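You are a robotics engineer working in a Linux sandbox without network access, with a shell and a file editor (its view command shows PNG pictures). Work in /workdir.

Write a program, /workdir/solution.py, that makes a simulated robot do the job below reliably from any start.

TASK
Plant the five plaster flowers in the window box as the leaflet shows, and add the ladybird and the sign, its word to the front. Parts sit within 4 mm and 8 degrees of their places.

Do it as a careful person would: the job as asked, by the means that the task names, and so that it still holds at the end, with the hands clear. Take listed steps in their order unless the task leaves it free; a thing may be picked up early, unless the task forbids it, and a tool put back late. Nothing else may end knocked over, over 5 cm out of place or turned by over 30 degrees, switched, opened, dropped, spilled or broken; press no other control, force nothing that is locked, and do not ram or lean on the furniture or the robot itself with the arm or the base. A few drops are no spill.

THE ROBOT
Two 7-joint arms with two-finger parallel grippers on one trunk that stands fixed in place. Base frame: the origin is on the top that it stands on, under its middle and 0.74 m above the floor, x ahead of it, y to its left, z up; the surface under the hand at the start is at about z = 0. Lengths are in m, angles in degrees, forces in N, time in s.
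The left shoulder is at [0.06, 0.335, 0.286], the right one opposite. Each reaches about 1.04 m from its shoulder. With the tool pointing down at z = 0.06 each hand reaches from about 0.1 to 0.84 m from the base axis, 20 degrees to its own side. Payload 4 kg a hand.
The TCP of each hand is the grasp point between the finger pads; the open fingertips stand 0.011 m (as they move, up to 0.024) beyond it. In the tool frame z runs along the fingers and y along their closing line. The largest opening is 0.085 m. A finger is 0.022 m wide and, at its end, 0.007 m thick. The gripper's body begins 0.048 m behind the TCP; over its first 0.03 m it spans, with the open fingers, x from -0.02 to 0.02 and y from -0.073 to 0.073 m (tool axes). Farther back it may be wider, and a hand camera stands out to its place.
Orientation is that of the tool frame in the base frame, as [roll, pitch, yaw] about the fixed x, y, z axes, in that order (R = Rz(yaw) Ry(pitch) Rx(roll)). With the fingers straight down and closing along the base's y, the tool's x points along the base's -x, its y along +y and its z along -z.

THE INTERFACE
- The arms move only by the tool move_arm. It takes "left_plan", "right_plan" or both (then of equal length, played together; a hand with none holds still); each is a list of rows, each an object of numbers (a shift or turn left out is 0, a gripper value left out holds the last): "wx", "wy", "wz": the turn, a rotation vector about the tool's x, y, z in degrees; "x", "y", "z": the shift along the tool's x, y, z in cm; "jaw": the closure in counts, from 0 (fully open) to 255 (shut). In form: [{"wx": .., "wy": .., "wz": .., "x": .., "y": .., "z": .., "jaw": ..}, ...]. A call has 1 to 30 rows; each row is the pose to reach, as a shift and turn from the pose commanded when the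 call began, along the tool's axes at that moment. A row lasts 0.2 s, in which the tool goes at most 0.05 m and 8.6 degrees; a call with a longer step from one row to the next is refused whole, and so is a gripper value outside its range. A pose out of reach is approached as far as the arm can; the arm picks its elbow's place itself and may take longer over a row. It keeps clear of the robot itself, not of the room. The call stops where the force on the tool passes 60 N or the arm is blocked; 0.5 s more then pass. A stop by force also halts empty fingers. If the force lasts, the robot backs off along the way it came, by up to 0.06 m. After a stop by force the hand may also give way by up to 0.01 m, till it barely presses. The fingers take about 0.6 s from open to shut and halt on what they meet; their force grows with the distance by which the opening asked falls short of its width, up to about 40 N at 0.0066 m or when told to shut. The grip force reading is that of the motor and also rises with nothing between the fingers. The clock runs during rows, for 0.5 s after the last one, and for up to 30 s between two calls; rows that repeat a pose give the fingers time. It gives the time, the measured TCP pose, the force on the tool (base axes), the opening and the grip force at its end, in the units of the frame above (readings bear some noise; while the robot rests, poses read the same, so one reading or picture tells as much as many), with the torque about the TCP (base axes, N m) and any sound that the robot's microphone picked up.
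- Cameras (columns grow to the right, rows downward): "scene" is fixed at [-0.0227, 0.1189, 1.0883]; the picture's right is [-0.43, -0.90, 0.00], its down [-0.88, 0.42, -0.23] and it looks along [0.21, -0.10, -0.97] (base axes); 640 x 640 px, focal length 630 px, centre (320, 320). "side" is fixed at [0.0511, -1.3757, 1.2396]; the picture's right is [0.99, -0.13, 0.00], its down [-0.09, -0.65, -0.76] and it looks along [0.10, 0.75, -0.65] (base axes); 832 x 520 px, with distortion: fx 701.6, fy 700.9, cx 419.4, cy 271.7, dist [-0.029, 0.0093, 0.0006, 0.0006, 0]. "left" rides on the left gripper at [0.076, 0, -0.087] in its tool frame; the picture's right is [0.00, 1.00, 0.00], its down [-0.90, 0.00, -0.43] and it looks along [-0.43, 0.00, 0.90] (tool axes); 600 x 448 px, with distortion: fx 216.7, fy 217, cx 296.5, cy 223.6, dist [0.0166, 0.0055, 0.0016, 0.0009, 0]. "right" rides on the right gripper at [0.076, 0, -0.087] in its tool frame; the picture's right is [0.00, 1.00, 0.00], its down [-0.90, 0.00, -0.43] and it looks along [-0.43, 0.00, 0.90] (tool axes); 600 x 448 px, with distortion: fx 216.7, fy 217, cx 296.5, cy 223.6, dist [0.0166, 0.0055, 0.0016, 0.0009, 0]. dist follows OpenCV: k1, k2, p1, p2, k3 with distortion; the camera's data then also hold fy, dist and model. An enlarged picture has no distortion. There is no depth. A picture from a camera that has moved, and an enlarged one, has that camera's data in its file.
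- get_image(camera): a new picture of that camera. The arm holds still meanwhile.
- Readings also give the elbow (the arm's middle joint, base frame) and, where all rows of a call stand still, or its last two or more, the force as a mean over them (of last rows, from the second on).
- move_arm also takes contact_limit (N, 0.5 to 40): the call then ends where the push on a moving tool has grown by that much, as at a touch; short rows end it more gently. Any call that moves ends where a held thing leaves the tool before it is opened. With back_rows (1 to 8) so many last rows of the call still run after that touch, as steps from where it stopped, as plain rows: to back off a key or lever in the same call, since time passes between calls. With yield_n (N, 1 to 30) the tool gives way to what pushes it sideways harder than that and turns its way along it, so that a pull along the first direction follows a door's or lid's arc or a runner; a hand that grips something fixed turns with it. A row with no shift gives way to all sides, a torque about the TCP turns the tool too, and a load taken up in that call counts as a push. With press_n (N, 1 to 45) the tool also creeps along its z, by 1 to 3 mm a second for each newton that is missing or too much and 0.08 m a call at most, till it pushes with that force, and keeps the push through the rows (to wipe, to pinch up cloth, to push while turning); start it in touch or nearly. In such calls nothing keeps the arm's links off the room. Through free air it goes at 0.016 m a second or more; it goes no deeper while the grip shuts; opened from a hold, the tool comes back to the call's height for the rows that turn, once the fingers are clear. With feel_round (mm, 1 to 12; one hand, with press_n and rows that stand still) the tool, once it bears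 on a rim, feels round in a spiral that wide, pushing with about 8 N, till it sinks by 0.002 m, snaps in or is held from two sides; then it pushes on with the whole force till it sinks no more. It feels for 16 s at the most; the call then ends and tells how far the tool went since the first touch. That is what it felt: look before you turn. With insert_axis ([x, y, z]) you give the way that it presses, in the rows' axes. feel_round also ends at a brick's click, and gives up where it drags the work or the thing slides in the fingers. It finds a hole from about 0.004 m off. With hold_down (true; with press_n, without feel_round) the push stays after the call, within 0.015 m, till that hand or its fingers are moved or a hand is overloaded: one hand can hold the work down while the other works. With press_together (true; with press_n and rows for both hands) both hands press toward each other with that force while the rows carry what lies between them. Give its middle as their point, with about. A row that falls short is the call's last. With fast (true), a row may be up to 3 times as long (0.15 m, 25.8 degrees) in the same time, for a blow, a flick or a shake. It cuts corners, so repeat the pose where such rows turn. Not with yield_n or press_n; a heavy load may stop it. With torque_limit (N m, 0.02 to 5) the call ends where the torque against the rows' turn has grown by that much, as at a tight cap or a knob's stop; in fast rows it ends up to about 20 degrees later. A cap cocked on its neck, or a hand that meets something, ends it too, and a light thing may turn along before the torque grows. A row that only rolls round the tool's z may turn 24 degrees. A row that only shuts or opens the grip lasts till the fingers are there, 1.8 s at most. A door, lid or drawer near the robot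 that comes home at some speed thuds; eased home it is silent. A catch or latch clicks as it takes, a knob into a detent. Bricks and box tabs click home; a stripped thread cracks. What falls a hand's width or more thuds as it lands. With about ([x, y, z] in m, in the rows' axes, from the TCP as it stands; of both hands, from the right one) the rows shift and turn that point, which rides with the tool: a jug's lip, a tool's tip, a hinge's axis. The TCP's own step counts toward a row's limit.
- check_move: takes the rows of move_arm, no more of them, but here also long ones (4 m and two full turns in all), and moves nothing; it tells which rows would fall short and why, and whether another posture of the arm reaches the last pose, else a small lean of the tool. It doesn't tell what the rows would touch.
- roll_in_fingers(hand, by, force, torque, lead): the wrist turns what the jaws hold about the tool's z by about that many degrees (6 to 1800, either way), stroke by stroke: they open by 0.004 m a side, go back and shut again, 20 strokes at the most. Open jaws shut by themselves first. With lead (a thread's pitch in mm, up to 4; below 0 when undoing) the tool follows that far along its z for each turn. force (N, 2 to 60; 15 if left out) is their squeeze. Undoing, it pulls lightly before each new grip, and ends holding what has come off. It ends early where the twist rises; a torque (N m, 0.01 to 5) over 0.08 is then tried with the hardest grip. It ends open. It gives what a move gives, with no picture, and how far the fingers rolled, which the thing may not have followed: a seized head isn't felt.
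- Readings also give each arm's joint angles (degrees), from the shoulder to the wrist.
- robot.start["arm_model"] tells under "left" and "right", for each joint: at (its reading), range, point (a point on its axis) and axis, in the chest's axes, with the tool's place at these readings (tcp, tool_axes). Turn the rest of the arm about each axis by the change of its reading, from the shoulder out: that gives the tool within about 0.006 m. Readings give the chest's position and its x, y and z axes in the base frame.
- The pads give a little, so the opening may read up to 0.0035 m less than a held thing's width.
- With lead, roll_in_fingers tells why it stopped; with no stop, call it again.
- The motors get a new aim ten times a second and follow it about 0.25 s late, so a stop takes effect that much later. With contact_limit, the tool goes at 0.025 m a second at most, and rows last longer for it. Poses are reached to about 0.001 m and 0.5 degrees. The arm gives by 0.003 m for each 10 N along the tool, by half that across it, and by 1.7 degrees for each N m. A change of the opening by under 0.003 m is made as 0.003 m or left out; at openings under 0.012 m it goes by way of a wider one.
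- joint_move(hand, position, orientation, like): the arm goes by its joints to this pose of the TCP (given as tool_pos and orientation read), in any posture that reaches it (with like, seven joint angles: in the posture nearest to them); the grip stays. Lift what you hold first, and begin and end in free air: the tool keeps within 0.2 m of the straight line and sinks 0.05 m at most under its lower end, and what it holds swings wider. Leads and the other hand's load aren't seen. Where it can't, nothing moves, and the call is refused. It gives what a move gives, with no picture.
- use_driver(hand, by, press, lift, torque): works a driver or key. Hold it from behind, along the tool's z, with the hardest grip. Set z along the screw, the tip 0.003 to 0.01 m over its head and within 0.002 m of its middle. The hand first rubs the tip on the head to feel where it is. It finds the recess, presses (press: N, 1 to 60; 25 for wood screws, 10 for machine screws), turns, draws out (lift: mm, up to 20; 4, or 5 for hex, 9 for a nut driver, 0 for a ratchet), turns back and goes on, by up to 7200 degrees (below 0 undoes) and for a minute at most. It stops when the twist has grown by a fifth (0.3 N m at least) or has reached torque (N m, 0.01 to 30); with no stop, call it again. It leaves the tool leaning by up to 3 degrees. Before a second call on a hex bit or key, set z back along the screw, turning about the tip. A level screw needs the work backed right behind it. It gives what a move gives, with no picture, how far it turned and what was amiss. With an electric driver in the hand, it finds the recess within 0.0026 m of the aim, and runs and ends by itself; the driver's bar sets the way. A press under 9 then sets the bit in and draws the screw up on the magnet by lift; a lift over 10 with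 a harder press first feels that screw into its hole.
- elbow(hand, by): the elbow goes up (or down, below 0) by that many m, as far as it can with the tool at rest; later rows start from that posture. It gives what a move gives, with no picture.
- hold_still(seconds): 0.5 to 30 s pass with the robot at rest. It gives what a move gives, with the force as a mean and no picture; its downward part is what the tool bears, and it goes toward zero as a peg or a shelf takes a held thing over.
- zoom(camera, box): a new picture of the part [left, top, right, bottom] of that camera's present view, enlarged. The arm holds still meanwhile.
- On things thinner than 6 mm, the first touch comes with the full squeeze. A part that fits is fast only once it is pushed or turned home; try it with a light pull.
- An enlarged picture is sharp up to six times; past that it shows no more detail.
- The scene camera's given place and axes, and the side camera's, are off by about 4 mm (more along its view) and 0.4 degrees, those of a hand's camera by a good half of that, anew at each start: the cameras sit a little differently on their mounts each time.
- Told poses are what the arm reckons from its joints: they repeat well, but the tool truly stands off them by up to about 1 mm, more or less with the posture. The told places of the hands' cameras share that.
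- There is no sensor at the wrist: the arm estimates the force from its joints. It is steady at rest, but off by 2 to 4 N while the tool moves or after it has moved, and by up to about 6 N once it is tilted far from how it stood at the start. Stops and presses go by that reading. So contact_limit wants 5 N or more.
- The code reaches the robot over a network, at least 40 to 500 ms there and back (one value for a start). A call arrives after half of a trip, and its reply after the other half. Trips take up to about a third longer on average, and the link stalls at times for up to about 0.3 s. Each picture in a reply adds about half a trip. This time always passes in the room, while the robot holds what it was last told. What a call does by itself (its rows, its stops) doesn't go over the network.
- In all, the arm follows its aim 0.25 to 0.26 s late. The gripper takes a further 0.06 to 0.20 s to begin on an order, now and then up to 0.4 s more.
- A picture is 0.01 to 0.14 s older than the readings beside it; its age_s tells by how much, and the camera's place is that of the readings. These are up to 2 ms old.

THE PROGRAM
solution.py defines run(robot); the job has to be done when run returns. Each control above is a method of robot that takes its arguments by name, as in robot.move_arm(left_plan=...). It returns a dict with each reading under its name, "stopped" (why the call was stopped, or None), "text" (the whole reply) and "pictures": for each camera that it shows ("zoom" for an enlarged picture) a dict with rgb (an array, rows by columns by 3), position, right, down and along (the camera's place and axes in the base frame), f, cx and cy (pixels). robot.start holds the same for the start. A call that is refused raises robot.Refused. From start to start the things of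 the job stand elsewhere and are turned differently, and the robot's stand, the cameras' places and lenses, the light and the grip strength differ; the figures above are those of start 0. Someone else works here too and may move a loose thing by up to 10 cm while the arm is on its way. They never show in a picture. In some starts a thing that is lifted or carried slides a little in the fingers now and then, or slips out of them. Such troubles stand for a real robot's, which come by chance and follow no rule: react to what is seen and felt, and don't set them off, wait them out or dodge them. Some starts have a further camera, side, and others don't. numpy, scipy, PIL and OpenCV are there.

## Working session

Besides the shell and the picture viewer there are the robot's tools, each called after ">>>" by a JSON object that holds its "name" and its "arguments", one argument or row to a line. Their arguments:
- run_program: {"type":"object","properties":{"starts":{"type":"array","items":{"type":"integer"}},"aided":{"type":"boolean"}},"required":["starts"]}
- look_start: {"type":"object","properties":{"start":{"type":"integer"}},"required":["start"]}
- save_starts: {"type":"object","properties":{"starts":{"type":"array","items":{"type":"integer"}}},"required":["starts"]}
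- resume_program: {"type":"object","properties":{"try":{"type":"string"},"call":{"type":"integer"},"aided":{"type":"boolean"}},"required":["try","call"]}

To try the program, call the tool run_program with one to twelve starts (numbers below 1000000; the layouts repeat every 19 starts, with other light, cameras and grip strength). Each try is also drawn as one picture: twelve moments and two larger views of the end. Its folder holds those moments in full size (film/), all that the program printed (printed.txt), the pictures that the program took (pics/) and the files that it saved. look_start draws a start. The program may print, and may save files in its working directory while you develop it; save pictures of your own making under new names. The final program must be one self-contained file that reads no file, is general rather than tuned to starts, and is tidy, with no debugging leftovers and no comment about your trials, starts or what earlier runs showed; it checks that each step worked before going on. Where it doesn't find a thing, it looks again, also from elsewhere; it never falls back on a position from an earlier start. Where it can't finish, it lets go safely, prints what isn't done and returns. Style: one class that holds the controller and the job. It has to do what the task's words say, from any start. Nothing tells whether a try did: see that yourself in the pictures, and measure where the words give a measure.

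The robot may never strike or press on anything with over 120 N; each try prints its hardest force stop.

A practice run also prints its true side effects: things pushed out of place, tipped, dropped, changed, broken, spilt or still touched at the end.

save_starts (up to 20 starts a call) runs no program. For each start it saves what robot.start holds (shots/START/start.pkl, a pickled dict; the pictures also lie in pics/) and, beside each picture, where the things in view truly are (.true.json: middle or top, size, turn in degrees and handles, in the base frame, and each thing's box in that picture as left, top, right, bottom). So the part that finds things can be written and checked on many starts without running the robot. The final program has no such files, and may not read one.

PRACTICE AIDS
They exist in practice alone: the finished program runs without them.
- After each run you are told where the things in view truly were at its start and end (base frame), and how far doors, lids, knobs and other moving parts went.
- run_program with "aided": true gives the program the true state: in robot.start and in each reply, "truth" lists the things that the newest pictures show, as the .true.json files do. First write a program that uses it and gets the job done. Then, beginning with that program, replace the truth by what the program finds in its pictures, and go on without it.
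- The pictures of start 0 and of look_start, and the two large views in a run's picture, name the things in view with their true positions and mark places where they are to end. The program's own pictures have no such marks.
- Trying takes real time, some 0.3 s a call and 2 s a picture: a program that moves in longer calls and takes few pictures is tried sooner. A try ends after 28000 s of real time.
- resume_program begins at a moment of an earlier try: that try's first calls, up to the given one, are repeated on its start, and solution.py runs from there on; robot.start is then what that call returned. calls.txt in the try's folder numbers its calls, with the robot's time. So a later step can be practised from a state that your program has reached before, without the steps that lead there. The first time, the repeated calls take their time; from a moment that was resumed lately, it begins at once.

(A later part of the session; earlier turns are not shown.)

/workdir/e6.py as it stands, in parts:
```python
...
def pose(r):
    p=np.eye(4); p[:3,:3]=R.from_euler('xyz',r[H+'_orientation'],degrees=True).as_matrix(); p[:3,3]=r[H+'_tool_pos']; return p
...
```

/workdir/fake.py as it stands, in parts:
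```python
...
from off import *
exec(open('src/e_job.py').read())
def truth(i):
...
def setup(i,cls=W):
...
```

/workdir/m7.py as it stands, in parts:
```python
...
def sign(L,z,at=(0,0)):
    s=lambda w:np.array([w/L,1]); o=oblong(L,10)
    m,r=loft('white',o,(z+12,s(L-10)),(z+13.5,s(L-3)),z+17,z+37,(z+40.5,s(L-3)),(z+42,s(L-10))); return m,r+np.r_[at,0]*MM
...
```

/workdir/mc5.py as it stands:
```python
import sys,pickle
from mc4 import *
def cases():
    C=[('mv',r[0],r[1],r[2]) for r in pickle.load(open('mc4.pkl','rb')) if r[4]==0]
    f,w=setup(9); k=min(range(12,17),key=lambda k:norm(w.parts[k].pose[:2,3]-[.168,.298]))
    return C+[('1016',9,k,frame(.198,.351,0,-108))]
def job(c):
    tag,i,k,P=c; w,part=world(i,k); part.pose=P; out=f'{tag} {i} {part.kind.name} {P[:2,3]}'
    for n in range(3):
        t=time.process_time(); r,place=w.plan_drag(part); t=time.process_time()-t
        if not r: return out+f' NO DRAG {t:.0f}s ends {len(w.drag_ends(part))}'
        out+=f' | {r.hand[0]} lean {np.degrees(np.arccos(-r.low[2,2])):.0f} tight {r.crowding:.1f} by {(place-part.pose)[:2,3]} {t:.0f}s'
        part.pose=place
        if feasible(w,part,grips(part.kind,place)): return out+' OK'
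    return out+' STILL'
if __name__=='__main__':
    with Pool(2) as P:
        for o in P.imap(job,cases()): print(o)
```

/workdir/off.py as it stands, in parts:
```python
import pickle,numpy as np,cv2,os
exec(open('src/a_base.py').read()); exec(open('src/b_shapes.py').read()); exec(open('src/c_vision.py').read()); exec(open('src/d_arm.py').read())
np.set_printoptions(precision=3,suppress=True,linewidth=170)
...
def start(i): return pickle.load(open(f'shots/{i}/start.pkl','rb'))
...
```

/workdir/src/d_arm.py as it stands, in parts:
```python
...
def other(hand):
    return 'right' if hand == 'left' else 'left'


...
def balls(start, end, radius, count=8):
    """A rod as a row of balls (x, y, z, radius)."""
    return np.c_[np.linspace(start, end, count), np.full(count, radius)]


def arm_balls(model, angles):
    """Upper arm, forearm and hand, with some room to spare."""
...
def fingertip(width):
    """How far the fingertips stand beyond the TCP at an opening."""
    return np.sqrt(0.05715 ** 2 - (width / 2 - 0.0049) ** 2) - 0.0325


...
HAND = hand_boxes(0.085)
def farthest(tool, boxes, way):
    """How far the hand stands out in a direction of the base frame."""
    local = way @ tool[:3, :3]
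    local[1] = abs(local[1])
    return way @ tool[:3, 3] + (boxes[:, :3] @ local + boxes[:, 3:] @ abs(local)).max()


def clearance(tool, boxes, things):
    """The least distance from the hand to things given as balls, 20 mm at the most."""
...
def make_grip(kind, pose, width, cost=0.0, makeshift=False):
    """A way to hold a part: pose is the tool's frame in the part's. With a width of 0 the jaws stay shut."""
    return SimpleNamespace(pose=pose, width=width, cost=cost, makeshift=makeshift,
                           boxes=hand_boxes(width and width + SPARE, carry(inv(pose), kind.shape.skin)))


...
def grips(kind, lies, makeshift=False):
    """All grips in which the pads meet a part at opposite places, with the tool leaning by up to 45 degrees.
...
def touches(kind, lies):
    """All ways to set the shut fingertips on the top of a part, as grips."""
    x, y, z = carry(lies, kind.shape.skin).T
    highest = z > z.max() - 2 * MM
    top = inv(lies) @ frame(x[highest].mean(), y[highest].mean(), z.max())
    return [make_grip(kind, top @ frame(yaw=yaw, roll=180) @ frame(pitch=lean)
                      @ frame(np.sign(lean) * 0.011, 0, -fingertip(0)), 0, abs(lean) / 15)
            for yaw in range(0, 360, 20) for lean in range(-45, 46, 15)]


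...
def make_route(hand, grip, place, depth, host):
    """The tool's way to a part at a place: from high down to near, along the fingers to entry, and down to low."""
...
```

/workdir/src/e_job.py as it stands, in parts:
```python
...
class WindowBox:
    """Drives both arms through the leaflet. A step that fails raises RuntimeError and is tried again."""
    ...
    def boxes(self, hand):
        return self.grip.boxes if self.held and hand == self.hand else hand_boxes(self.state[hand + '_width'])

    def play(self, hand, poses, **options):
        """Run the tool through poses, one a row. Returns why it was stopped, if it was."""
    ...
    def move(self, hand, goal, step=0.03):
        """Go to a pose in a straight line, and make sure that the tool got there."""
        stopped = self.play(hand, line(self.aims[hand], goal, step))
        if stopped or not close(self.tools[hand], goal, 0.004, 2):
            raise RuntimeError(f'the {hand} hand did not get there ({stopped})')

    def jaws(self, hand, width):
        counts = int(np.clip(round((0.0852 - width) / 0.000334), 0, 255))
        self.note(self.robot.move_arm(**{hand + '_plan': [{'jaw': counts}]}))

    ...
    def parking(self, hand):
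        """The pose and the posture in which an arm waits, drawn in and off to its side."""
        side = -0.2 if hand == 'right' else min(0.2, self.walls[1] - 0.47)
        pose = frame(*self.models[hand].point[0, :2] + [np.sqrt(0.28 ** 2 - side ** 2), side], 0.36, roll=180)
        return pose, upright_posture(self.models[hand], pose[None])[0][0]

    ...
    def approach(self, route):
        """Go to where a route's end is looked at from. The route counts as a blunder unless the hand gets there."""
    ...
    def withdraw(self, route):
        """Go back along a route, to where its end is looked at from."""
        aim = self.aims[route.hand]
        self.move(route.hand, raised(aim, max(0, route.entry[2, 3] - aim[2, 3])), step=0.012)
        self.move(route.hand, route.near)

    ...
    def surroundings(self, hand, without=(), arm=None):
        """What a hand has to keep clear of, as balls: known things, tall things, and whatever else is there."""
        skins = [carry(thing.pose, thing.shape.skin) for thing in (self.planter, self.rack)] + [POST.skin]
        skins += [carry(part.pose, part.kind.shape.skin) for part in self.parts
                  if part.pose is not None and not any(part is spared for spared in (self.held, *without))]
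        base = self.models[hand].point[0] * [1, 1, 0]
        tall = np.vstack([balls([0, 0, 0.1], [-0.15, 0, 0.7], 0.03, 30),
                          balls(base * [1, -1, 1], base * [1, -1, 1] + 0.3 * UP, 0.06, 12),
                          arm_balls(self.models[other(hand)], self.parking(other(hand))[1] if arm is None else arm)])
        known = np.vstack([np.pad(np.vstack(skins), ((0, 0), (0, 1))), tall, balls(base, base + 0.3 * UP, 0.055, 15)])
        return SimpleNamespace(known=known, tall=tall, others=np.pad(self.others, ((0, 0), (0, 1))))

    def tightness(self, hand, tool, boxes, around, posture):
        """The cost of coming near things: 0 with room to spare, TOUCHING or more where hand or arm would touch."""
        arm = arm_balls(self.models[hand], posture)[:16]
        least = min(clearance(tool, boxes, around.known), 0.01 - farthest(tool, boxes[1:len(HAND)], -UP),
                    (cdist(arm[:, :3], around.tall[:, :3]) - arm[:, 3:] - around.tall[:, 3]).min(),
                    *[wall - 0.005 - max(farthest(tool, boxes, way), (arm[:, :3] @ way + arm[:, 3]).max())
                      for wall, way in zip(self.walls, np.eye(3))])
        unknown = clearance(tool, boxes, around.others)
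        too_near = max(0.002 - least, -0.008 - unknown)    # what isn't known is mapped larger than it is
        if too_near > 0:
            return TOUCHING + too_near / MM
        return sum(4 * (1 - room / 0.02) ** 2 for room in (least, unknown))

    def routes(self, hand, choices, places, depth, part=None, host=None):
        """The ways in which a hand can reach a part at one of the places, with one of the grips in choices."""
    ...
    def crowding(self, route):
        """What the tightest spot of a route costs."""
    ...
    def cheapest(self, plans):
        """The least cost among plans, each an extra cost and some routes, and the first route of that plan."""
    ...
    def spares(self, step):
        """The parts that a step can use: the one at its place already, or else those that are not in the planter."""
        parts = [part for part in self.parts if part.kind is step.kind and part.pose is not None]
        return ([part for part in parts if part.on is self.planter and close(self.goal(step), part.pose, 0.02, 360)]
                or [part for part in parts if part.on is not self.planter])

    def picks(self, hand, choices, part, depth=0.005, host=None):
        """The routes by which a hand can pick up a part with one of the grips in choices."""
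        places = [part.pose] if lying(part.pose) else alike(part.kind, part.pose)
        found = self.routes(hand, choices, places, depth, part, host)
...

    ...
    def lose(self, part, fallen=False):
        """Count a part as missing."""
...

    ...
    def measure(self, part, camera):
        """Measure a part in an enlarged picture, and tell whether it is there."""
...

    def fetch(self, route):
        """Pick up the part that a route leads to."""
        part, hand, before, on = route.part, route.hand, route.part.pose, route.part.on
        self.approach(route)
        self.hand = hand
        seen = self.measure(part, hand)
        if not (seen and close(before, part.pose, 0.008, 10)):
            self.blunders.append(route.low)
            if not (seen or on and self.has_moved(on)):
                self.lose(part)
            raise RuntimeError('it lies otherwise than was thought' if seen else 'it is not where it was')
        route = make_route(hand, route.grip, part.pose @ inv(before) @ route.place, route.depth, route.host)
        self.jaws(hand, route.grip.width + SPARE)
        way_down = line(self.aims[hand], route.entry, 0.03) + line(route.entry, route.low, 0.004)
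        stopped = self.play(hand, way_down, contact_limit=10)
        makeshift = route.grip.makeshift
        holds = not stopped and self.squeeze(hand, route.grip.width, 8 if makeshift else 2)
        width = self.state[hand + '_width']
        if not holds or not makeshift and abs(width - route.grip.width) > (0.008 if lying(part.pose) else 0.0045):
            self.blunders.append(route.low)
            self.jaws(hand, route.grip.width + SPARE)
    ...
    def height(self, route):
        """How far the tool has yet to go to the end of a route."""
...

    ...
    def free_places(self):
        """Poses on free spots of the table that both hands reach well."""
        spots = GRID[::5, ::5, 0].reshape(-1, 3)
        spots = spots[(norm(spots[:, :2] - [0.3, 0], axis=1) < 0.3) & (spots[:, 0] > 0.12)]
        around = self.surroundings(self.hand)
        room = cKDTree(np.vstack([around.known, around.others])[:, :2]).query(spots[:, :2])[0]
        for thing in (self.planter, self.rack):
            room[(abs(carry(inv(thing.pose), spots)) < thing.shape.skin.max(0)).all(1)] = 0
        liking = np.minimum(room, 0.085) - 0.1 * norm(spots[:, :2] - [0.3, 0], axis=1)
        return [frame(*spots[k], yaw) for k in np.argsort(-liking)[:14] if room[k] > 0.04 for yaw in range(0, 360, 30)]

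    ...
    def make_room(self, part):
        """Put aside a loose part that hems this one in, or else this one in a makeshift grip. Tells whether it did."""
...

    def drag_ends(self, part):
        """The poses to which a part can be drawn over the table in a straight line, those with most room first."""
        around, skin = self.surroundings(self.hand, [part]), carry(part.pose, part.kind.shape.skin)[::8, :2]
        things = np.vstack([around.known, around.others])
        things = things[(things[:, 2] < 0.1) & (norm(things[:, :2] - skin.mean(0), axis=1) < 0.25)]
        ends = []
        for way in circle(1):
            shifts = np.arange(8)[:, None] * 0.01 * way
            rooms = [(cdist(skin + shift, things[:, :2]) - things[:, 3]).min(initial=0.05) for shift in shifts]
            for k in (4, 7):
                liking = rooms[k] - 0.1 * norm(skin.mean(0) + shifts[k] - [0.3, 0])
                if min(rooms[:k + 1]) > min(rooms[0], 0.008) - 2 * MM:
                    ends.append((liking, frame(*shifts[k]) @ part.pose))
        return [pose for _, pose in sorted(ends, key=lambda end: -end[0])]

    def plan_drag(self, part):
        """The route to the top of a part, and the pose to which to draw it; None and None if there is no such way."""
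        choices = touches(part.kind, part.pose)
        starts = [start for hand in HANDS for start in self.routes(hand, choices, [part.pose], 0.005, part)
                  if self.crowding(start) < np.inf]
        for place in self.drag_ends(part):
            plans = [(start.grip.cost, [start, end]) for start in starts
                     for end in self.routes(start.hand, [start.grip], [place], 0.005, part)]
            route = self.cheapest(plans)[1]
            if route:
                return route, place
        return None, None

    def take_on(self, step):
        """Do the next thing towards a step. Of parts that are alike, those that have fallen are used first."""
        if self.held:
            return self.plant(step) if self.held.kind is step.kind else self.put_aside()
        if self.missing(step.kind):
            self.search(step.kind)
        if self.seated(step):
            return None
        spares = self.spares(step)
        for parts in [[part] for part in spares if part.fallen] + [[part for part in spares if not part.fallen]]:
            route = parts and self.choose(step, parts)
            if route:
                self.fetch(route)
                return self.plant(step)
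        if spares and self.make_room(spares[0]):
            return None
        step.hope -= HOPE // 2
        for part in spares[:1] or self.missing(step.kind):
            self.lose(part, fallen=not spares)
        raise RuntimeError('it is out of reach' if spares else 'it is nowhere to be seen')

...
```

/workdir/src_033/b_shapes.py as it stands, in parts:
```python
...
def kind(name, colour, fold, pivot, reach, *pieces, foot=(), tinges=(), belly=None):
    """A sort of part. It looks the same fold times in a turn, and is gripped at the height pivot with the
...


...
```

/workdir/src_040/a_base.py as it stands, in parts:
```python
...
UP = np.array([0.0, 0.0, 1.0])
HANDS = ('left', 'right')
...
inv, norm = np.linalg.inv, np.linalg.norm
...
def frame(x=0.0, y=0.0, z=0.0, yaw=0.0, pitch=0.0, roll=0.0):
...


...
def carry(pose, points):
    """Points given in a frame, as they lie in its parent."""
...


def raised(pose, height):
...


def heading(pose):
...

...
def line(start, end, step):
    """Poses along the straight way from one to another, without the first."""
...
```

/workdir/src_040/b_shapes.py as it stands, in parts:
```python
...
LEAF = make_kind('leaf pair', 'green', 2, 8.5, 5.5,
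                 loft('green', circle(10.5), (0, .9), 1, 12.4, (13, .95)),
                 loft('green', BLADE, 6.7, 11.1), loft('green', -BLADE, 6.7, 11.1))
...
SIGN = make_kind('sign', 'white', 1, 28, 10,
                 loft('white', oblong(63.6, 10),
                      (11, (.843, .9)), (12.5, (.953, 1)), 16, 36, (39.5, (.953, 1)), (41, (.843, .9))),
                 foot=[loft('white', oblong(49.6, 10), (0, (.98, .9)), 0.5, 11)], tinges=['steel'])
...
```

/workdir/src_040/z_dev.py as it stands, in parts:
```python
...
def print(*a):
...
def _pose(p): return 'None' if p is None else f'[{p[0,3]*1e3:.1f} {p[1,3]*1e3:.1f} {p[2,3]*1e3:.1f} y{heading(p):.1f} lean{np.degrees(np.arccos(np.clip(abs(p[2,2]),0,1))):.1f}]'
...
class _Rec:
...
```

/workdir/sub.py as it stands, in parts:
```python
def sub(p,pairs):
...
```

```bash
cd /workdir && python - <<'E'
from sub import *
import re
s=open('src/e_job.py').read()
a=s.index('    def drag_ends(self, part):'); b=s.index('    def take_on(self, step):')
s=s[:a]+'''    def drag_ends(self, part):
        """The poses to which a part can be drawn over the table in a straight line, those with most room first."""
        around, skin = self.surroundings(self.hand, [part]), carry(part.pose, part.kind.shape.skin)
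        things = np.vstack([around.known, around.others])
        things, ends = things[things[:, 2] < skin[:, 2].max() + 0.02], []
        for yaw, length in product(range(0, 360, 15), (0.035, 0.06)):
            (x, y, _), (along, across, _) = (carry(frame(yaw=-yaw), points).T for points in (skin, things[:, :3]))
            beyond = np.max([along - x.max() - length - 0.005, across - y.max(), y.min() - across], 0) - things[:, 3]
            if (beyond[along > x.mean()] > 0).all():
                shift = carry(frame(yaw=yaw), [length, 0, 0])
                room = (cdist((skin + shift)[::20, :2], things[:, :2]) - things[:, 3]).min(initial=0.05)
                ends.append((room - 0.1 * norm(skin.mean(0) + shift - [0.3, 0, 0]), frame(*shift) @ part.pose))
        return [pose for _, pose in sorted(ends, key=lambda end: -end[0])]

    def plan_drag(self, part):
        """The route to the top of a part, and the pose to which to draw it; None and None if there is no such way."""
        choices = touches(part.kind, part.pose)
        starts = [start for hand in HANDS for start in self.routes(hand, choices, [part.pose], 0.005, part)
                  if self.crowding(start) < np.inf]
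        for place in self.drag_ends(part):
            ends = [end for hand in HANDS for end in self.routes(
                hand, [start.grip for start in starts if start.hand == hand], [place], 0.005, part)]
            route = self.cheapest((start.grip.cost, [start, end]) for start, end in product(starts, ends)
                                  if start.grip is end.grip and start.hand == end.hand)[1]
            if route:
                return route, place
        return None, None

    def drag(self, part):
        """Draw a part out of a tight spot on the table, with the fingertips on its top. Tells whether it tried."""
        route, place = self.plan_drag(part)
        if not route:
            return False
        hand, shift = route.hand, place @ inv(part.pose)
        route = self.sight_part(route, part)
        self.jaws(hand, 0.002)
        self.move(hand, route.entry)
        self.play(hand, line(route.entry, raised(route.low, -0.005), 0.0015), contact_limit=6)
        pressed = raised(self.aims[hand], self.tools[hand][2, 3] - self.aims[hand][2, 3] - 0.002)
        if abs(self.height(route)) < 0.004:
            self.play(hand, [pressed] + line(pressed, shift @ pressed, 0.004), contact_limit=20)
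        else:
            self.blunders.append(route.low)
        self.lose(part)
        self.withdraw(make_route(hand, route.grip, self.aims[hand] @ inv(route.grip.pose), 0.01, None))
        self.jaws(hand, 0.05)
        return True

'''+s[b:]
open('src/e_job.py','w').write(s)
sub('src/e_job.py',[
('''    def fetch(self, route):
        """Pick up the part that a route leads to."""
        part, hand, before, on = route.part, route.hand, route.part.pose, route.part.on
        self.approach(route)
        self.hand = hand
        seen = self.measure(part, hand)
''','''    def sight_part(self, route, part):
        """Go and measure the part that a route leads to, and return the route to where it truly lies."""
        before, on = part.pose, part.on
        self.approach(route)
        self.hand = route.hand
        seen = self.measure(part, route.hand)
'''),
('''        route = make_route(hand, route.grip, part.pose @ inv(before) @ route.place, route.depth, route.host)
''','''        return make_route(route.hand, route.grip, part.pose @ inv(before) @ route.place, route.depth, route.host)

    def fetch(self, route):
        """Pick up the part that a route leads to."""
        part, hand, on = route.part, route.hand, route.part.on
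        route = self.sight_part(route, part)
'''),
('''        if spares and self.make_room(spares[0]):
''','''        if spares and (self.make_room(spares[0]) or not spares[0].on and self.drag(spares[0])):
'''),
])
sub('src/d_arm.py',[
('''    return [make_grip(kind, top @ frame(yaw=yaw, roll=180) @ frame(pitch=lean)
                      @ frame(np.sign(lean) * 0.011, 0, -fingertip(0)), 0, abs(lean) / 15)
            for yaw in range(0, 360, 20) for lean in range(-45, 46, 15)]
''','''    stances = [(0, 0), (0, 0.008), (0, -0.008)] + [(lean, np.sign(lean) * 0.011) for lean in (15, -15, 30, -30, 45, -45)]
    return [make_grip(kind, top @ frame(yaw=yaw, roll=180) @ frame(pitch=lean) @ frame(aside, 0, -fingertip(0)), 0,
                      abs(lean) / 15 + 100 * abs(aside)) for yaw in range(0, 360, 20) for lean, aside in stances]
''')])
E
sed -i 's/part.pose=P; out=/part.pose=P; w.others=w.others[norm(w.others[:,:2]-P[:2,3],axis=1)>.045]; out=/; s/    for n in range(3):/    if feasible(w,part,grips(part.kind,P)) or feasible(w,part,grips(part.kind,P,True)): return out+" fine"\n    for n in range(3):/' mc5.py; time python mc5.py; python - <<'E'
from off import *
g=touches(LEAF,np.eye(4))
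for t in g[:9]:
    tips=carry(t.pose,[[-.011,0,fingertip(0)],[.011,0,fingertip(0)]]); print(tips.round(4).tolist())
E
```

```text
mv 0 yellow daisy [ 0.554 -0.205] fine
mv 0 purple bud [ 0.619 -0.278] fine
mv 4 leaf pair [0.026 0.255] | l lean 45 tight 1.2 by [ 0.03  -0.052] 1s OK
mv 4 leaf pair [0.548 0.098] | r lean 0 tight 7.8 by [-0.052  0.03 ] 2s OK
mv 5 purple bud [0.466 0.002] | r lean 30 tight 5.0 by [-0.06  0.  ] 2s OK
mv 7 yellow daisy [-0.001 -0.275] NO DRAG 1s ends 30
mv 7 leaf pair [0.043 0.262] NO DRAG 1s ends 24
mv 9 pink daisy [ 0.499 -0.022] fine
mv 9 leaf pair [0.51  0.134] fine
mv 13 leaf pair [ 0.574 -0.007] | l lean 45 tight 6.0 by [-0.03  -0.018] 2s OK
mv 13 leaf pair [0.559 0.045] | l lean 30 tight 5.5 by [-0.06  0.  ] 1s OK
mv 14 leaf pair [0.097 0.407] NO DRAG 1s ends 32
1016 9 leaf pair [0.198 0.351] | r lean 30 tight 2.0 by [-0.016 -0.058] 1s OK
[[-0.0108, -0.0, 0.013], [0.0112, -0.0, 0.013]]
[[-0.0028, -0.0, 0.013], [0.0192, -0.0, 0.013]]
[[-0.0188, -0.0, 0.013], [0.0032, -0.0, 0.013]]
[[0.0002, -0.0, 0.013], [0.0215, 0.0, 0.0187]]
[[-0.021, 0.0, 0.0187], [0.0002, -0.0, 0.013]]
[[0.0002, -0.0, 0.013], [0.0193, 0.0, 0.024]]
[[-0.0188, 0.0, 0.024], [0.0002, -0.0, 0.013]]
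[[0.0002, -0.0, 0.013], [0.0158, 0.0, 0.0286]]
[[-0.0153, 0.0, 0.0286], [0.0002, -0.0, 0.013]]
real	0m27.891s
user	0m51.024s
sys	0m0.790s
```

```bash
cd /workdir && python - <<'E'
from sub import *
sub('src/e_job.py',[('''        self.jaws(hand, 0.05)
        return True
''','''        return True
''')])
E
grep -l "out of reach" runs/0[23]*/printed.txt | tr '\n' ' '; for s in 5 43 62 81; do grep -h -A2 "===== sign" runs/*_start$s/log.txt 2>/dev/null | grep plan | cut -c1-150; done; cat > k4.py <<'E'
from fake import *
f,w=setup(5)
step=w.steps[1]; sign=[p for p in w.parts if p.kind is SIGN][0]
def terms(hand,tool,boxes,around,posture):
    arm = arm_balls(w.models[hand], posture)[:16]
    n=len(around.known); k=around.known
    sm=k[k[:,3]==0]; bl=k[k[:,3]>0]
    return np.round(1e3*np.array([clearance(tool,boxes,sm),clearance(tool,boxes,bl[-15:]),clearance(tool,boxes,bl[:42]),clearance(tool,boxes,bl[42:-15]),0.01 - farthest(tool, boxes[1:len(HAND)], -UP),(cdist(arm[:, :3], around.tall[:, :3]) - arm[:, 3:] - around.tall[:, 3]).min(),min(wall - 0.005 - max(farthest(tool, boxes, way), (arm[:, :3] @ way + arm[:, 3]).max()) for wall, way in zip(w.walls, np.eye(3))),clearance(tool,boxes,around.others)])).astype(int)
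print(sign.pose[:3,3],heading(sign.pose),w.walls)
print('things own_base post+obase otherarm table arm-tall wall unknown')
for hand in HANDS:
    R=w.picks(hand,grips(SIGN,sign.pose),sign,0.03)
    for r in R:
        (high,near,low)=r.postures; bare=r.grip.boxes[:len(HAND)]
        print(hand,f'yaw {heading(r.low):.0f} z {r.low[:3,2].round(2)} w {r.grip.width*1e3:.0f} c {r.cost:.1f} cr {w.crowding(r):.1f}',terms(hand,r.low,bare,r.around,low),terms(hand,r.near,r.grip.boxes,r.around,near),terms(hand,r.high,r.grip.boxes,r.around,high))
E
python k4.py
```

```text
runs/025_start52/printed.txt runs/028_start0/printed.txt runs/028_start2/printed.txt runs/028_start4/printed.txt runs/028_start9/printed.txt runs/029_start0/printed.txt runs/029_start2/printed.txt runs/029_start9/printed.txt runs/030_start11/printed.txt runs/030_start6/printed.txt runs/034_start19/printed.txt runs/034_start21/printed.txt runs/034_start43/printed.txt runs/036_start1001/printed.txt runs/039_start33/printed.txt   52  114.9 plan 4.26 ('right', '[183.8 271.7 59.9 y11.2 lean0.0]', 'w 64 tight 2.61')
  54  111.3 plan 3.59 ('right', '[186.3 271.4 59.9 y10.6 lean0.0]', 'w 64 tight 1.95')
 146  367.0 plan 3.75 ('right', '[185.7 271.4 59.9 y10.6 lean0.0]', 'w 64 tight 2.11')
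  88  209.8 plan 3.74 ('right', '[185.8 271.5 59.9 y10.8 lean0.0]', 'w 64 tight 2.09')
  54  120.5 plan 3.82 ('right', '[184.4 269.8 59.9 y11.0 lean0.0]', 'w 64 tight 2.18')
  53  123.4 plan 4.29 ('right', '[183.8 271.7 59.9 y11.0 lean0.0]', 'w 64 tight 2.64')
[0.184 0.272 0.024] -79.0 (np.float64(0.6480000000000007), np.float64(0.4800000000000011))
things own_base post+obase otherarm table arm-tall wall unknown
left yaw 11 z [-0.49 -0.1  -0.87] w 64 c 2.8 cr inf [ -3  20  20  20  74 251  70  20] [ 18  20  20  20 161 251  70  20] [ 20  20  20  20 239 251  70  20]
left yaw 11 z [-0.69 -0.13 -0.71] w 64 c 3.9 cr inf [-14  20  20  20  54 251  70  20] [  4  20  20  20 132 251  70  20] [ 20  20  20  20 220 251  70  20]
right yaw 11 z [ 0. -0. -1.] w 64 c 0.6 cr 2.6 [ 19  20  12   4  84  11 128  20] [ 20  20  12   4 179  17 128  20] [ 20  20  20  10 245  21 128  20]
right yaw 11 z [-0.25 -0.05 -0.97] w 64 c 1.1 cr inf [ 10  20  20 -39  80 -29 123  20] [ 20  20  20 -63 173 -71 120  20] [ 20  20  20 -54 243 -52 120  20]
right yaw 11 z [ 0.25  0.05 -0.97] w 64 c 1.2 cr inf [ 19  20 -26 -31  80 -42 130  20] [ 20  20 -26 -30 173 -42 133  20] [ 20  20  -9 -30 243 -41 133  20]
right yaw 11 z [ 0.49  0.1  -0.87] w 64 c 2.2 cr inf [ 20  20 -26 -31  74 -36 132  20] [ 20  20 -44 -31 161 -23 138  20] [ 20  20 -44 -48 239 -22 138  20]
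right yaw 11 z [ 0.69  0.13 -0.71] w 64 c 3.7 cr inf [ 20  20 -34 -14  68  -5 134  20] [ 20  20 -49 -29 145 -14 142  20] [ 20  20 -49 -54 233  -6 142  20]
right yaw -169 z [-0.  0. -1.] w 64 c 0.5 cr inf [ 19  20 -12   4  84  10 128  20] [ 20  20 -12 -18 179  17 128  20] [ 20  20   2 -14 245  21 128  20]
right yaw -169 z [ 0.25  0.05 -0.97] w 64 c 1.0 cr inf [ 19  20 -26 -31  80 -42 130  20] [ 20  20 -26 -30 173 -42 133  20] [ 20  20  -9 -30 243 -41 133  20]
right yaw -169 z [-0.25 -0.05 -0.97] w 64 c 1.0 cr inf [ 13  20  12 -39  80 -29 123  20] [ 20  20  20 -63 173 -71 120  20] [ 20  20  20 -54 243 -52 120  20]
right yaw -169 z [ 0.49  0.1  -0.87] w 64 c 2.0 cr inf [ 20  20 -26 -31  74 -36 132  20] [ 20  20 -44 -31 161 -23 138  20] [ 20  20 -44 -48 239 -22 138  20]
right yaw -169 z [ 0.69  0.13 -0.71] w 64 c 3.5 cr inf [ 20  20 -34 -14  54  -5 134  20] [ 20  20 -49 -28 132 -14 142  20] [ 20  20 -49 -54 220  -6 142  20]
```

```bash
cd /workdir && python - <<'E'
from sub import *
sub('src/e_job.py',[
('''        """What a hand has to keep clear of, as balls: known things, tall things, and whatever else is there."""''',
 '''        """What a hand has to keep clear of, as balls: known things, the other arm, and whatever else is there."""'''),
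('''        tall = np.vstack([balls([0, 0, 0.1], [-0.15, 0, 0.7], 0.03, 30),
                          balls(base * [1, -1, 1], base * [1, -1, 1] + 0.3 * UP, 0.06, 12),
                          arm_balls(self.models[other(hand)], self.parking(other(hand))[1] if arm is None else arm)])
        known = np.vstack([np.pad(np.vstack(skins), ((0, 0), (0, 1))), tall, balls(base, base + 0.3 * UP, 0.055, 15)])
        return SimpleNamespace(known=known, tall=tall, others=np.pad(self.others, ((0, 0), (0, 1))))
''','''        fellow = np.vstack([balls(base * [1, -1, 1], base * [1, -1, 1] + 0.3 * UP, 0.06, 12),
                            arm_balls(self.models[other(hand)], self.parking(other(hand))[1] if arm is None else arm)])
        mast = balls([0, 0, 0.1], [-0.15, 0, 0.7], 0.03, 30)
        tall = np.vstack([mast, fellow])
        known = np.vstack([np.pad(np.vstack(skins), ((0, 0), (0, 1))), mast, fellow - [0, 0, 0, 0.008],
                           balls(base, base + 0.3 * UP, 0.055, 15)])
        return SimpleNamespace(known=known, tall=tall, others=np.pad(self.others, ((0, 0), (0, 1))))
'''),
('''        return sum(4 * (1 - room / 0.02) ** 2 for room in (least, unknown))
''','''        least = min(least, clearance(tool, boxes, around.tall))
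        return sum(4 * (1 - room / 0.02) ** 2 for room in (least, unknown)) + 10 * (least < 0.002)
'''),
])
E
sed -n '/def surroundings/,/def routes/p' src/e_job.py; cat > x7.py <<'E'

# practice harness: drag some parts that lie in the open, with a given lean
_tc = touches
def touches(kind, lies):
    g = _tc(kind, lies)
    return g if _h.get('stance') is None else [t for k, t in enumerate(g) if k % 9 in _h['stance']]
_to3 = WindowBox.take_on
def _take_on3(self, step):
    k = [id(s) for s in self.steps].index(id(step))
    if k in _h['todo'] and not self.held and self.spares(step):
        _h['stance'] = _h['todo'].pop(k); part = self.spares(step)[0]
        try: self.drag(part)
        finally: _h['stance'] = None
        return
    _to3(self, step)
WindowBox.take_on = _take_on3
_pd = WindowBox.plan_drag
def _plan_drag(self, part):
    o = _pd(self, part); log('DRAG', part.kind.name, _pose(part.pose), 'to', _pose(o[1]), o[0] and _pose(o[0].low)); return o
WindowBox.plan_drag = _plan_drag
_h = dict(todo={})
def run(robot):
    box = _now['box'] = WindowBox(_Rec(robot))
    if abs(robot.start['pictures']['scene']['rgb'].mean() - _SKIP) > 1e-3:
        rng = np.random.default_rng(int(abs(robot.start['left_tool_pos'][0]) * 1e5))
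        S = [(0,), (1, 2), (3, 4), (5, 6), (7, 8)]
        _h['todo'] = {k: S[(j + k) % 5] for j in [rng.integers(5)] for k in (0, 7, 8, 9, 10, 12, 13, 14, 15, 16)}
    box.run()
E
python - <<'E' >> x7.py
from PIL import Image; import numpy as np
print('_SKIP =', np.array(Image.open('/workdir/runs/040_start1016/pics/000_scene.png').convert('RGB')).mean())
E
tail -1 x7.py; awk 'length>120{print FILENAME": "FNR}' src/[a-e]*.py
```

```text
    def surroundings(self, hand, without=(), arm=None):
        """What a hand has to keep clear of, as balls: known things, the other arm, and whatever else is there."""
        skins = [carry(thing.pose, thing.shape.skin) for thing in (self.planter, self.rack)] + [POST.skin]
        skins += [carry(part.pose, part.kind.shape.skin) for part in self.parts
                  if part.pose is not None and not any(part is spared for spared in (self.held, *without))]
        base = self.models[hand].point[0] * [1, 1, 0]
        fellow = np.vstack([balls(base * [1, -1, 1], base * [1, -1, 1] + 0.3 * UP, 0.06, 12),
                            arm_balls(self.models[other(hand)], self.parking(other(hand))[1] if arm is None else arm)])
        mast = balls([0, 0, 0.1], [-0.15, 0, 0.7], 0.03, 30)
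        tall = np.vstack([mast, fellow])
        known = np.vstack([np.pad(np.vstack(skins), ((0, 0), (0, 1))), mast, fellow - [0, 0, 0, 0.008],
                           balls(base, base + 0.3 * UP, 0.055, 15)])
        return SimpleNamespace(known=known, tall=tall, others=np.pad(self.others, ((0, 0), (0, 1))))

    def tightness(self, hand, tool, boxes, around, posture):
        """The cost of coming near things: 0 with room to spare, TOUCHING or more where hand or arm would touch."""
        arm = arm_balls(self.models[hand], posture)[:16]
        least = min(clearance(tool, boxes, around.known), 0.01 - farthest(tool, boxes[1:len(HAND)], -UP),
                    (cdist(arm[:, :3], around.tall[:, :3]) - arm[:, 3:] - around.tall[:, 3]).min(),
                    *[wall - 0.005 - max(farthest(tool, boxes, way), (arm[:, :3] @ way + arm[:, 3]).max())
                      for wall, way in zip(self.walls, np.eye(3))])
        unknown = clearance(tool, boxes, around.others)
        too_near = max(0.002 - least, -0.008 - unknown)    # what isn't known is mapped larger than it is
        if too_near > 0:
            return TOUCHING + too_near / MM
        least = min(least, clearance(tool, boxes, around.tall))
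        return sum(4 * (1 - room / 0.02) ** 2 for room in (least, unknown)) + 10 * (least < 0.002)

    def routes(self, hand, choices, places, depth, part=None, host=None):
_SKIP = 118.06913411458333
src/d_arm.py: 193
```

```bash
cd /workdir && python - <<'E'
from sub import *
sub('src/e_job.py',[
('''        """What a hand has to keep clear of, as balls: known things, the other arm, and whatever else is there."""''',
 '''        """What a hand has to keep clear of, as balls: known things, tall things, and whatever else is there."""'''),
('''        fellow = np.vstack([balls(base * [1, -1, 1], base * [1, -1, 1] + 0.3 * UP, 0.06, 12),
                            arm_balls(self.models[other(hand)], self.parking(other(hand))[1] if arm is None else arm)])
        mast = balls([0, 0, 0.1], [-0.15, 0, 0.7], 0.03, 30)
        tall = np.vstack([mast, fellow])
        known = np.vstack([np.pad(np.vstack(skins), ((0, 0), (0, 1))), mast, fellow - [0, 0, 0, 0.008],
                           balls(base, base + 0.3 * UP, 0.055, 15)])
''','''        mast = balls([0, 0, 0.1], [-0.15, 0, 0.7], 0.03, 30)
        tall = np.vstack([mast, balls(base * [1, -1, 1], base * [1, -1, 1] + 0.3 * UP, 0.06, 12),
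                          arm_balls(self.models[other(hand)], self.parking(other(hand))[1] if arm is None else arm)])
        known = np.vstack([np.pad(np.vstack(skins), ((0, 0), (0, 1))), mast, balls(base, base + 0.3 * UP, 0.055, 15)])
'''),
('''        unknown = clearance(tool, boxes, around.others)
        too_near = max(0.002 - least, -0.008 - unknown)    # what isn't known is mapped larger than it is
''','''        tall, unknown = clearance(tool, boxes, around.tall), clearance(tool, boxes, around.others)
        too_near = max(0.002 - least, -0.006 - tall, -0.008 - unknown)    # these two are modelled larger than they are
'''),
('''        least = min(least, clearance(tool, boxes, around.tall))
        return sum(4 * (1 - room / 0.02) ** 2 for room in (least, unknown)) + 10 * (least < 0.002)
''','''        return sum(4 * (1 - room / 0.02) ** 2 for room in (min(least, tall), unknown)) + 10 * (tall < 0.002)
'''),
("room = cKDTree(np.vstack([around.known, around.others])[:, :2])","room = cKDTree(np.vstack([around.known, around.tall, around.others])[:, :2])"),
("things = np.vstack([around.known, around.others])","things = np.vstack([around.known, around.tall, around.others])"),
])
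sub('src/d_arm.py',[('''    stances = [(0, 0), (0, 0.008), (0, -0.008)] + [(lean, np.sign(lean) * 0.011) for lean in (15, -15, 30, -30, 45, -45)]
''','''    stances = [(0, 0), (0, 0.008), (0, -0.008)]
    stances += [(side * lean, side * 0.011) for lean in (15, 30, 45) for side in (1, -1)]
''')])
E
grep -n "around\.\(known\|tall\)" src/*.py | cut -c1-150; awk 'length>120{print FILENAME": "FNR}' src/[a-e]*.py; python build.py && python lint.py && python fake.py 5 && python build.py dev x7.py && python -c "import solution"
```

```text
src/e_job.py:221:        least = min(clearance(tool, boxes, around.known), 0.01 - farthest(tool, boxes[1:len(HAND)], -UP),
src/e_job.py:222:                    (cdist(arm[:, :3], around.tall[:, :3]) - arm[:, 3:] - around.tall[:, 3]).min(),
src/e_job.py:225:        tall, unknown = clearance(tool, boxes, around.tall), clearance(tool, boxes, around.others)
src/e_job.py:735:        room = cKDTree(np.vstack([around.known, around.tall, around.others])[:, :2]).query(spots[:, :2])[0]
src/e_job.py:779:        things = np.vstack([around.known, around.tall, around.others])
1760 lines
unused top ['run']
unused methods ['__init__']
no docstring ['frame', 'raised', 'heading', 'halfway', 'wrap', 'circle', 'oblong', 'make_head', 'make_stem', 'project', 'sample', 'other', 'arm_model', 'run', '__init__', 'note', 'angles', 'boxes', 'jaws', 'gripping', 'joint_move', 'park', 'missing', 'run']
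== layout 5 others 8950 lady [ 0.295 -0.219]
  ladybird       [l c2.1 t0.0 l15 w31] [l c0.7 t0.6 l15 w31]
      travel right [-46.  -4.   0. 101.  -0.  83.  46.] [ 78.  46.   0.  52.  -0.  81. -67.] 68.2 0.0 61.8 0.0 65.7 0.0 15.8 0.0 67.2 0.0 0.1
  sign           [r c4.3 t2.6 l0 w64] [r c0.7 t0.7 l0 w64]
  long stem      [l c0.5 t0.0 l0 w10] [l c0.1 t0.0 l0 w10]
  medium stem    [l c0.2 t0.0 l0 w10] [l c0.0 t0.0 l0 w10]
  medium stem    [l c0.6 t0.0 l15 w10] [l c0.1 t0.0 l15 w10]
  short stem     [l c0.7 t0.0 l15 w10] [l c0.1 t0.0 l15 w10]
  short stem     [r c1.1 t0.0 l15 w10] [r c0.2 t0.0 l15 w10]
  leaf pair      [r c2.0 t0.0 l0 w21] [r c1.9 t1.8 l0 w21 e18]
  leaf pair      [r c1.2 t0.0 l0 w21] [r c0.9 t0.8 l0 w21]
  leaf pair      [r c2.4 t0.2 l15 w21] [r c1.5 t1.3 l15 w21]
      travel right [100.  39.   0.  91.  -0.  49. -13.] [66. 30.  0. 84. -0. 66. 61.] 16.6 0.0 0.0
  leaf pair      [r c2.5 t1.3 l0 w21] [r c0.9 t0.8 l0 w21]
  leaf pair      [l c4.7 t0.0 l15 w56] [l c1.0 t0.9 l15 w57]
  yellow daisy   [l c0.3 t0.1 l0 w38] [l c0.0 t0.0 l0 w38]
  pink daisy     [l c0.7 t0.0 l15 w38] [l c0.1 t0.0 l15 w38]
  purple bud     [l c1.5 t1.4 l0 w42] [l c0.1 t0.0 l0 w41]
  blue star      [l c0.1 t0.0 l0 w38] [l c0.0 t0.0 l0 w38]
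  red rose       [r c1.5 t0.0 l0 w39] [r c0.1 t0.0 l0 w39]
  cpu 23 sim 542 []
1898 lines
```

>>> {"name": "run_program", "arguments": {
  "starts": [1016,19]
}}

```text
start 1016: the program ran to its end; ended at 887 s after 394 calls; force stops 0; side effects: none; picture: runs/041_start1016/film.png
truly, at the start (base frame, m): plaster planter middle [0.299, 0.092, 0.023], turned -89.0 degrees; short stem middle [0.306, 0.352, 0.052], turned -77.0 degrees; leaf pair middle [0.168, 0.298, 0.007], turned -103.0 degrees; yellow daisy head middle [0.256, -0.107, 0.011], turned -67.0 degrees; medium stem middle [0.407, 0.339, 0.065], turned -77.0 degrees; leaf pair middle [0.421, 0.144, 0.007], turned -172.0 degrees; purple bud head middle [0.392, -0.275, 0.012], turned -126.0 degrees; long stem middle [0.391, 0.407, 0.078], turned -77.0 degrees; leaf pair middle [0.302, -0.178, 0.007], turned 39.0 degrees; red rose head middle [0.133, 0.007, 0.012], turned -65.0 degrees; medium stem middle [0.342, 0.396, 0.065], turned -77.0 degrees; leaf pair middle [0.147, 0.126, 0.007], turned -121.0 degrees; blue star flower head middle [0.375, -0.192, 0.011], turned 172.0 degrees; short stem middle [0.358, 0.328, 0.052], turned -77.0 degrees; leaf pair middle [0.112, -0.131, 0.007], turned 104.0 degrees; pink daisy head middle [0.417, -0.019, 0.011], turned 118.0 degrees
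truly, at the end (base frame, m): plaster planter middle [0.299, 0.092, 0.023], turned -89.0 degrees; short stem middle [0.324, -0.028, 0.06], turned -119.0 degrees; leaf pair middle [0.324, -0.028, 0.075], turned 125.0 degrees; yellow daisy head middle [0.318, 0.212, 0.104], turned -29.0 degrees; medium stem middle [0.319, 0.152, 0.073], turned -60.0 degrees; leaf pair middle [0.318, 0.213, 0.075], turned -53.0 degrees; purple bud head middle [0.319, 0.154, 0.131], turned -89.0 degrees; long stem middle [0.321, 0.092, 0.086], turned -178.0 degrees; leaf pair middle [0.32, 0.092, 0.075], turned -54.0 degrees; red rose head middle [0.323, 0.094, 0.157], turned -87.0 degrees; medium stem middle [0.322, 0.032, 0.073], turned -118.0 degrees; leaf pair middle [0.323, 0.033, 0.075], turned 127.0 degrees; blue star flower head middle [0.323, 0.031, 0.13], turned -160.0 degrees; short stem middle [0.318, 0.212, 0.06], turned -103.0 degrees; leaf pair middle [0.319, 0.152, 0.075], turned 126.0 degrees; pink daisy head middle [0.324, -0.028, 0.104], turned 151.0 degrees
286 668s yellow daisy: the fingers did not get hold of it
290 677s yellow daisy: it is not where it was
394 887s The window box is planted.

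start 19: the program ran to its end; ended at 1811 s after 887 calls; force stops 0; side effects: none; picture: runs/041_start19/film.png
truly, at the start (base frame, m): plaster planter middle [0.319, -0.056, 0.023], turned -85.0 degrees; short stem middle [0.373, 0.19, 0.052], turned -87.0 degrees; leaf pair middle [0.351, 0.306, 0.007], turned -163.0 degrees; yellow daisy head middle [0.477, -0.196, 0.011], turned -93.0 degrees; medium stem middle [0.469, 0.16, 0.065], turned -87.0 degrees; leaf pair middle [0.204, 0.143, 0.007], turned 6.0 degrees; purple bud head middle [0.543, -0.322, 0.012], turned 13.0 degrees; long stem middle [0.466, 0.229, 0.078], turned -87.0 degrees; leaf pair middle [0.088, 0.124, 0.007], turned -165.0 degrees; red rose head middle [0.143, -0.409, 0.012], turned -28.0 degrees; medium stem middle [0.416, 0.227, 0.065], turned -87.0 degrees; leaf pair middle [0.433, -0.261, 0.007], turned 177.0 degrees; blue star flower head middle [0.137, -0.161, 0.011], turned 169.0 degrees; short stem middle [0.419, 0.157, 0.052], turned -87.0 degrees; leaf pair middle [0.263, -0.3, 0.007], turned -90.0 degrees; pink daisy head middle [0.442, -0.317, 0.011], turned 15.0 degrees
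truly, at the end (base frame, m): plaster planter middle [0.319, -0.056, 0.023], turned -85.0 degrees; short stem middle [0.353, -0.174, 0.06], turned -99.0 degrees; leaf pair middle [0.353, -0.174, 0.075], turned 130.0 degrees; yellow daisy head middle [0.33, 0.065, 0.104], turned -24.0 degrees; leaf pair middle [0.341, -0.054, 0.075], turned -49.0 degrees; purple bud head middle [0.335, 0.008, 0.131], turned -84.0 degrees; long stem middle [0.341, -0.054, 0.086], turned -100.0 degrees; leaf pair middle [0.336, 0.006, 0.075], turned 131.0 degrees; red rose head middle [0.343, -0.052, 0.157], turned -84.0 degrees; medium stem middle [0.347, -0.114, 0.073], turned -99.0 degrees; leaf pair middle [0.33, 0.065, 0.075], turned 131.0 degrees; blue star flower head middle [0.348, -0.112, 0.13], turned -13.0 degrees; leaf pair middle [0.347, -0.114, 0.075], turned -49.0 degrees; pink daisy head middle [0.353, -0.174, 0.104], turned -24.0 degrees; little sign middle [0.278, -0.001, 0.051], turned -85.0 degrees; painted ladybird middle [0.297, -0.146, 0.05], turned -84.0 degrees
511 1070s pink daisy: it is nowhere to be seen
516 1082s pink daisy: it lies otherwise than was thought
620 1293s blue star: it is not where it was
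643 1342s blue star: it is not where it was
666 1390s blue star: it is not where it was
689 1439s blue star: it is not where it was
712 1489s blue star: it is not where it was
744 1554s blue star: it has to come in otherwise than was thought
751 1566s blue star: it did not go in
758 1577s blue star: it did not go in
765 1588s blue star: it did not go in
772 1599s blue star: it did not go in
779 1609s blue star: it did not go in
785 1619s blue star: it did not go in
792 1629s blue star: it did not go in
799 1640s blue star: it did not go in
806 1651s blue star: it did not go in
813 1661s blue star: it did not go in
820 1672s blue star: it did not go in
827 1682s blue star: it did not go in
834 1693s blue star: it did not go in
868 1774s blue star: it lies otherwise than was thought
887 1811s The window box is planted.
```

```bash
cd /workdir; grep -A14 -E "DRAG" runs/041_start19/log.txt | grep -E "DRAG|feel|scan|\*\*" | cut -c1-200 | head -70
```

```text
  34   75.2 DRAG ladybird [328.2 -317.6 -0.0 y-175.1 lean0.0] to [337.3 -283.8 -0.0 y-175.1 lean0.0] [336.2 -317.5 43.7 y-0.0 lean0.0]
  40   97.5     feel r [ 338.2 -316.6   43.5] [-179.9, 0.0, 0.2] q [  2  28  -1 137   1  15  -4] F [-0.3, 1.8, 0.8] w 1.6 0.0 stopped in row 9 (right hand): TOUCH
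  41  100.8     feel r [ 346.6 -282.2   43.6] [179.9, 0.2, 0.2] q [ 10  29   0 135   0  17  -9] F [-1.4, -0.3, 7.3] w 1.6 0.0
  45  103.5 scan right ['ladybird[335.8 -293.1 -0.0 y-175.5 lean0.0]'] missing []
 186  361.5 DRAG leaf pair [261.6 -300.2 -0.0 y89.6 lean0.0] to [219.1 -257.8 -0.0 y89.6 lean0.0] [264.3 -300.0 39.7 y-0.0 lean30.0]
 194  383.2     feel r [ 265.9 -300.3   39.3] [180.0, 30.1, -0.1] q [  4  40  -1 123  -2  47  -2] F [1.3, 3.3, 2.6] w 2.0 0.0 stopped in row 11 (right hand): TOUCH
 195  387.5     feel r [ 223.2 -257.4   37.5] [180.0, 30.1, -0.1] q [ 10  39  -4 130  -6  41  -7] F [1.4, 1.6, -0.2] w 2.0 0.1
 199  390.2 scan right ['leaf pair[256.2 -293.8 0.0 y93.1 lean0.0]'] missing []
 219  430.9 DRAG leaf pair [256.2 -293.8 0.0 y93.1 lean0.0] to [213.8 -251.4 0.0 y93.1 lean0.0] [263.5 -299.7 38.1 y-40.0 lean45.0]
 225  445.5     feel r [ 263.5 -299.6   37.6] [179.8, 45.2, -39.5] q [-17  49  -1 118 -18  57  -7] F [0.6, 1.1, 0.6] w 2.0 0.1 stopped in row 10 (right hand): TOUCH
 226  449.8     feel r [ 221.  -256.8   35.9] [-179.7, 44.9, -39.1] q [-15  48  -4 128 -23  48  -6] F [2.1, 0.7, -1.0] w 0.0 28.6
 231  452.4 scan right [] missing ['leaf pair']
 233  452.4 scan scene [] missing ['leaf pair']
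 235  452.4 scan side [] missing ['leaf pair']
 307  644.6 DRAG leaf pair [433.0 -263.1 -0.0 y-3.5 lean0.0] to [373.0 -263.1 -0.0 y-3.5 lean0.0] [433.2 -263.1 37.4 y-80.0 lean0.0]
 313  656.2     feel r [ 433.6 -262.3   36.9] [-180.0, 0.0, -79.9] q [ 11  35   1 119  -1  26 -89] F [0.0, 1.1, 4.2] w 2.0 0.9 stopped in row 9 (right hand): TOUCH
 314  660.5     feel r [ 374.9 -261.6   36.8] [-179.7, -0.1, -79.9] q [ 13  32   1 130  -2  18 -90] F [1.8, -0.7, 4.7] w 2.3 0.5
 319  663.2 scan right ['leaf pair[380.7 -261.3 0.0 y-3.4 lean0.0]'] missing ['leaf pair']
 321  663.2 scan scene ['leaf pair[153.3 57.4 -0.0 y49.4 lean0.0]'] missing []
 342  705.7 DRAG leaf pair [380.7 -261.3 0.0 y-3.4 lean0.0] to [346.9 -270.3 0.0 y-3.4 lean0.0] [377.0 -254.4 37.4 y-60.0 lean0.0]
 349  727.7     feel l [ 376.9 -255.6   37.2] [180.0, -0.1, -60.0] q [61 64 -1 50  1 66 -2] F [-0.5, 0.5, 2.9] w 1.2 0.0 stopped in row 12 (left hand): TOUCH
 350  730.6     feel l [ 343.3 -264.9   35.3] [180.0, -0.2, -60.0] q [64 63 -1 53  1 65 -5] F [-1.2, 0.3, -0.1] w 1.2 0.1
 354  733.1 scan left ['leaf pair[371.9 -264.5 -0.0 y-3.7 lean0.0]'] missing []
 396  821.8 DRAG yellow daisy [476.9 -197.5 0.0 y26.6 lean0.0] to [461.3 -139.5 0.0 y26.6 lean0.0] [475.1 -195.6 48.4 y-40.0 lean30.0]
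 403  839.0     feel l [ 475.3 -195.4   49. ] [179.9, -30.2, -39.9] q [ 59  49   7  92  16  10 -31] F [0.1, -1.2, 2.5] w 0.8 0.1 stopped in row 12 (left hand): TOUCH
 404  843.2     feel l [ 459.9 -137.3   47.3] [179.9, -30.2, -39.9] q [ 58  45   9 104  16   2 -30] F [0.4, -1.2, 2.7] w 1.2 0.1
 408  846.0 scan left ['yellow daisy[474.1 -187.2 0.0 y28.2 lean0.0]'] missing []
 428  886.2 DRAG pink daisy [440.8 -318.9 0.0 y14.4 lean0.0] to [410.8 -267.0 0.0 y14.4 lean0.0] [445.9 -327.1 46.8 y-60.0 lean45.0]
 436  905.1     feel r [ 446.6 -326.    47.4] [180.0, 45.0, -59.8] q [-21  56   0  89 -28  75 -22] F [-0.3, 0.8, 0.8] w 2.0 0.1 stopped in row 10 (right hand): TOUCH
 437  909.4     feel r [ 416.9 -273.9   45.6] [180.0, 44.8, -59.8] q [-17  53  -2  99 -31  67 -22] F [1.2, -0.5, -0.7] w 2.0 0.0
 441  912.1 scan right [] missing ['pink daisy']
 443  912.1 scan scene [] missing ['pink daisy']
 554 1153.9 DRAG purple bud [544.5 -323.6 -0.0 y12.3 lean0.0] to [486.5 -308.1 -0.0 y12.3 lean0.0] [548.2 -323.2 48.5 y-80.0 lean0.0]
 561 1167.3     feel r [ 548.9 -321.2   47.6] [179.9, -0.1, -79.9] q [  2  42   2  97  -2  41 -79] F [0.4, -0.3, 0.8] w 2.0 0.2 stopped in row 12 (right hand): TOUCH
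 562 1171.7     feel r [ 492.1 -305.9   47.6] [-179.9, -0.1, -79.9] q [  5  38   2 109  -2  34 -81] F [1.9, 0.2, 4.8] w 0.8 0.1
 566 1174.5 scan right ['purple bud[488.6 -306.0 0.0 y13.1 lean0.0]'] missing []
 586 1219.2 DRAG blue star [136.5 -158.1 0.0 y25.1 lean0.0] to [178.9 -115.7 0.0 y25.1 lean0.0] [144.2 -160.8 45.7 y-20.0 lean0.0]
 593 1238.0     feel l [ 145.5 -162.3   46.7] [180.0, 0.0, -19.9] q [ 79  44  -1  95   1  42 -61] F [-0.5, 0.5, -1.3] w 2.0 0.0 stopped in row 11 (left hand): TOUCH
 594 1242.1     feel l [ 187.9 -119.    44.7] [179.9, -0.1, -19.9] q [ 73  41  -2 102   2  37 -56] F [-1.4, 1.5, -0.3] w 2.0 0.0
 598 1244.8 scan left [] missing ['blue star']
 600 1244.8 scan scene [] missing ['blue star']
 602 1244.8 scan side [] missing ['blue star']
 843 1716.7 DRAG red rose [140.3 -411.6 0.0 y-28.8 lean0.0] to None None
 850 1735.5     feel r [ 149.6 -412.7   27.7] [-180.0, 30.1, -28.9] q [-34  40   2 139   4  31   2] F [1.7, -0.1, 0.4] w 52.3 0.0
```

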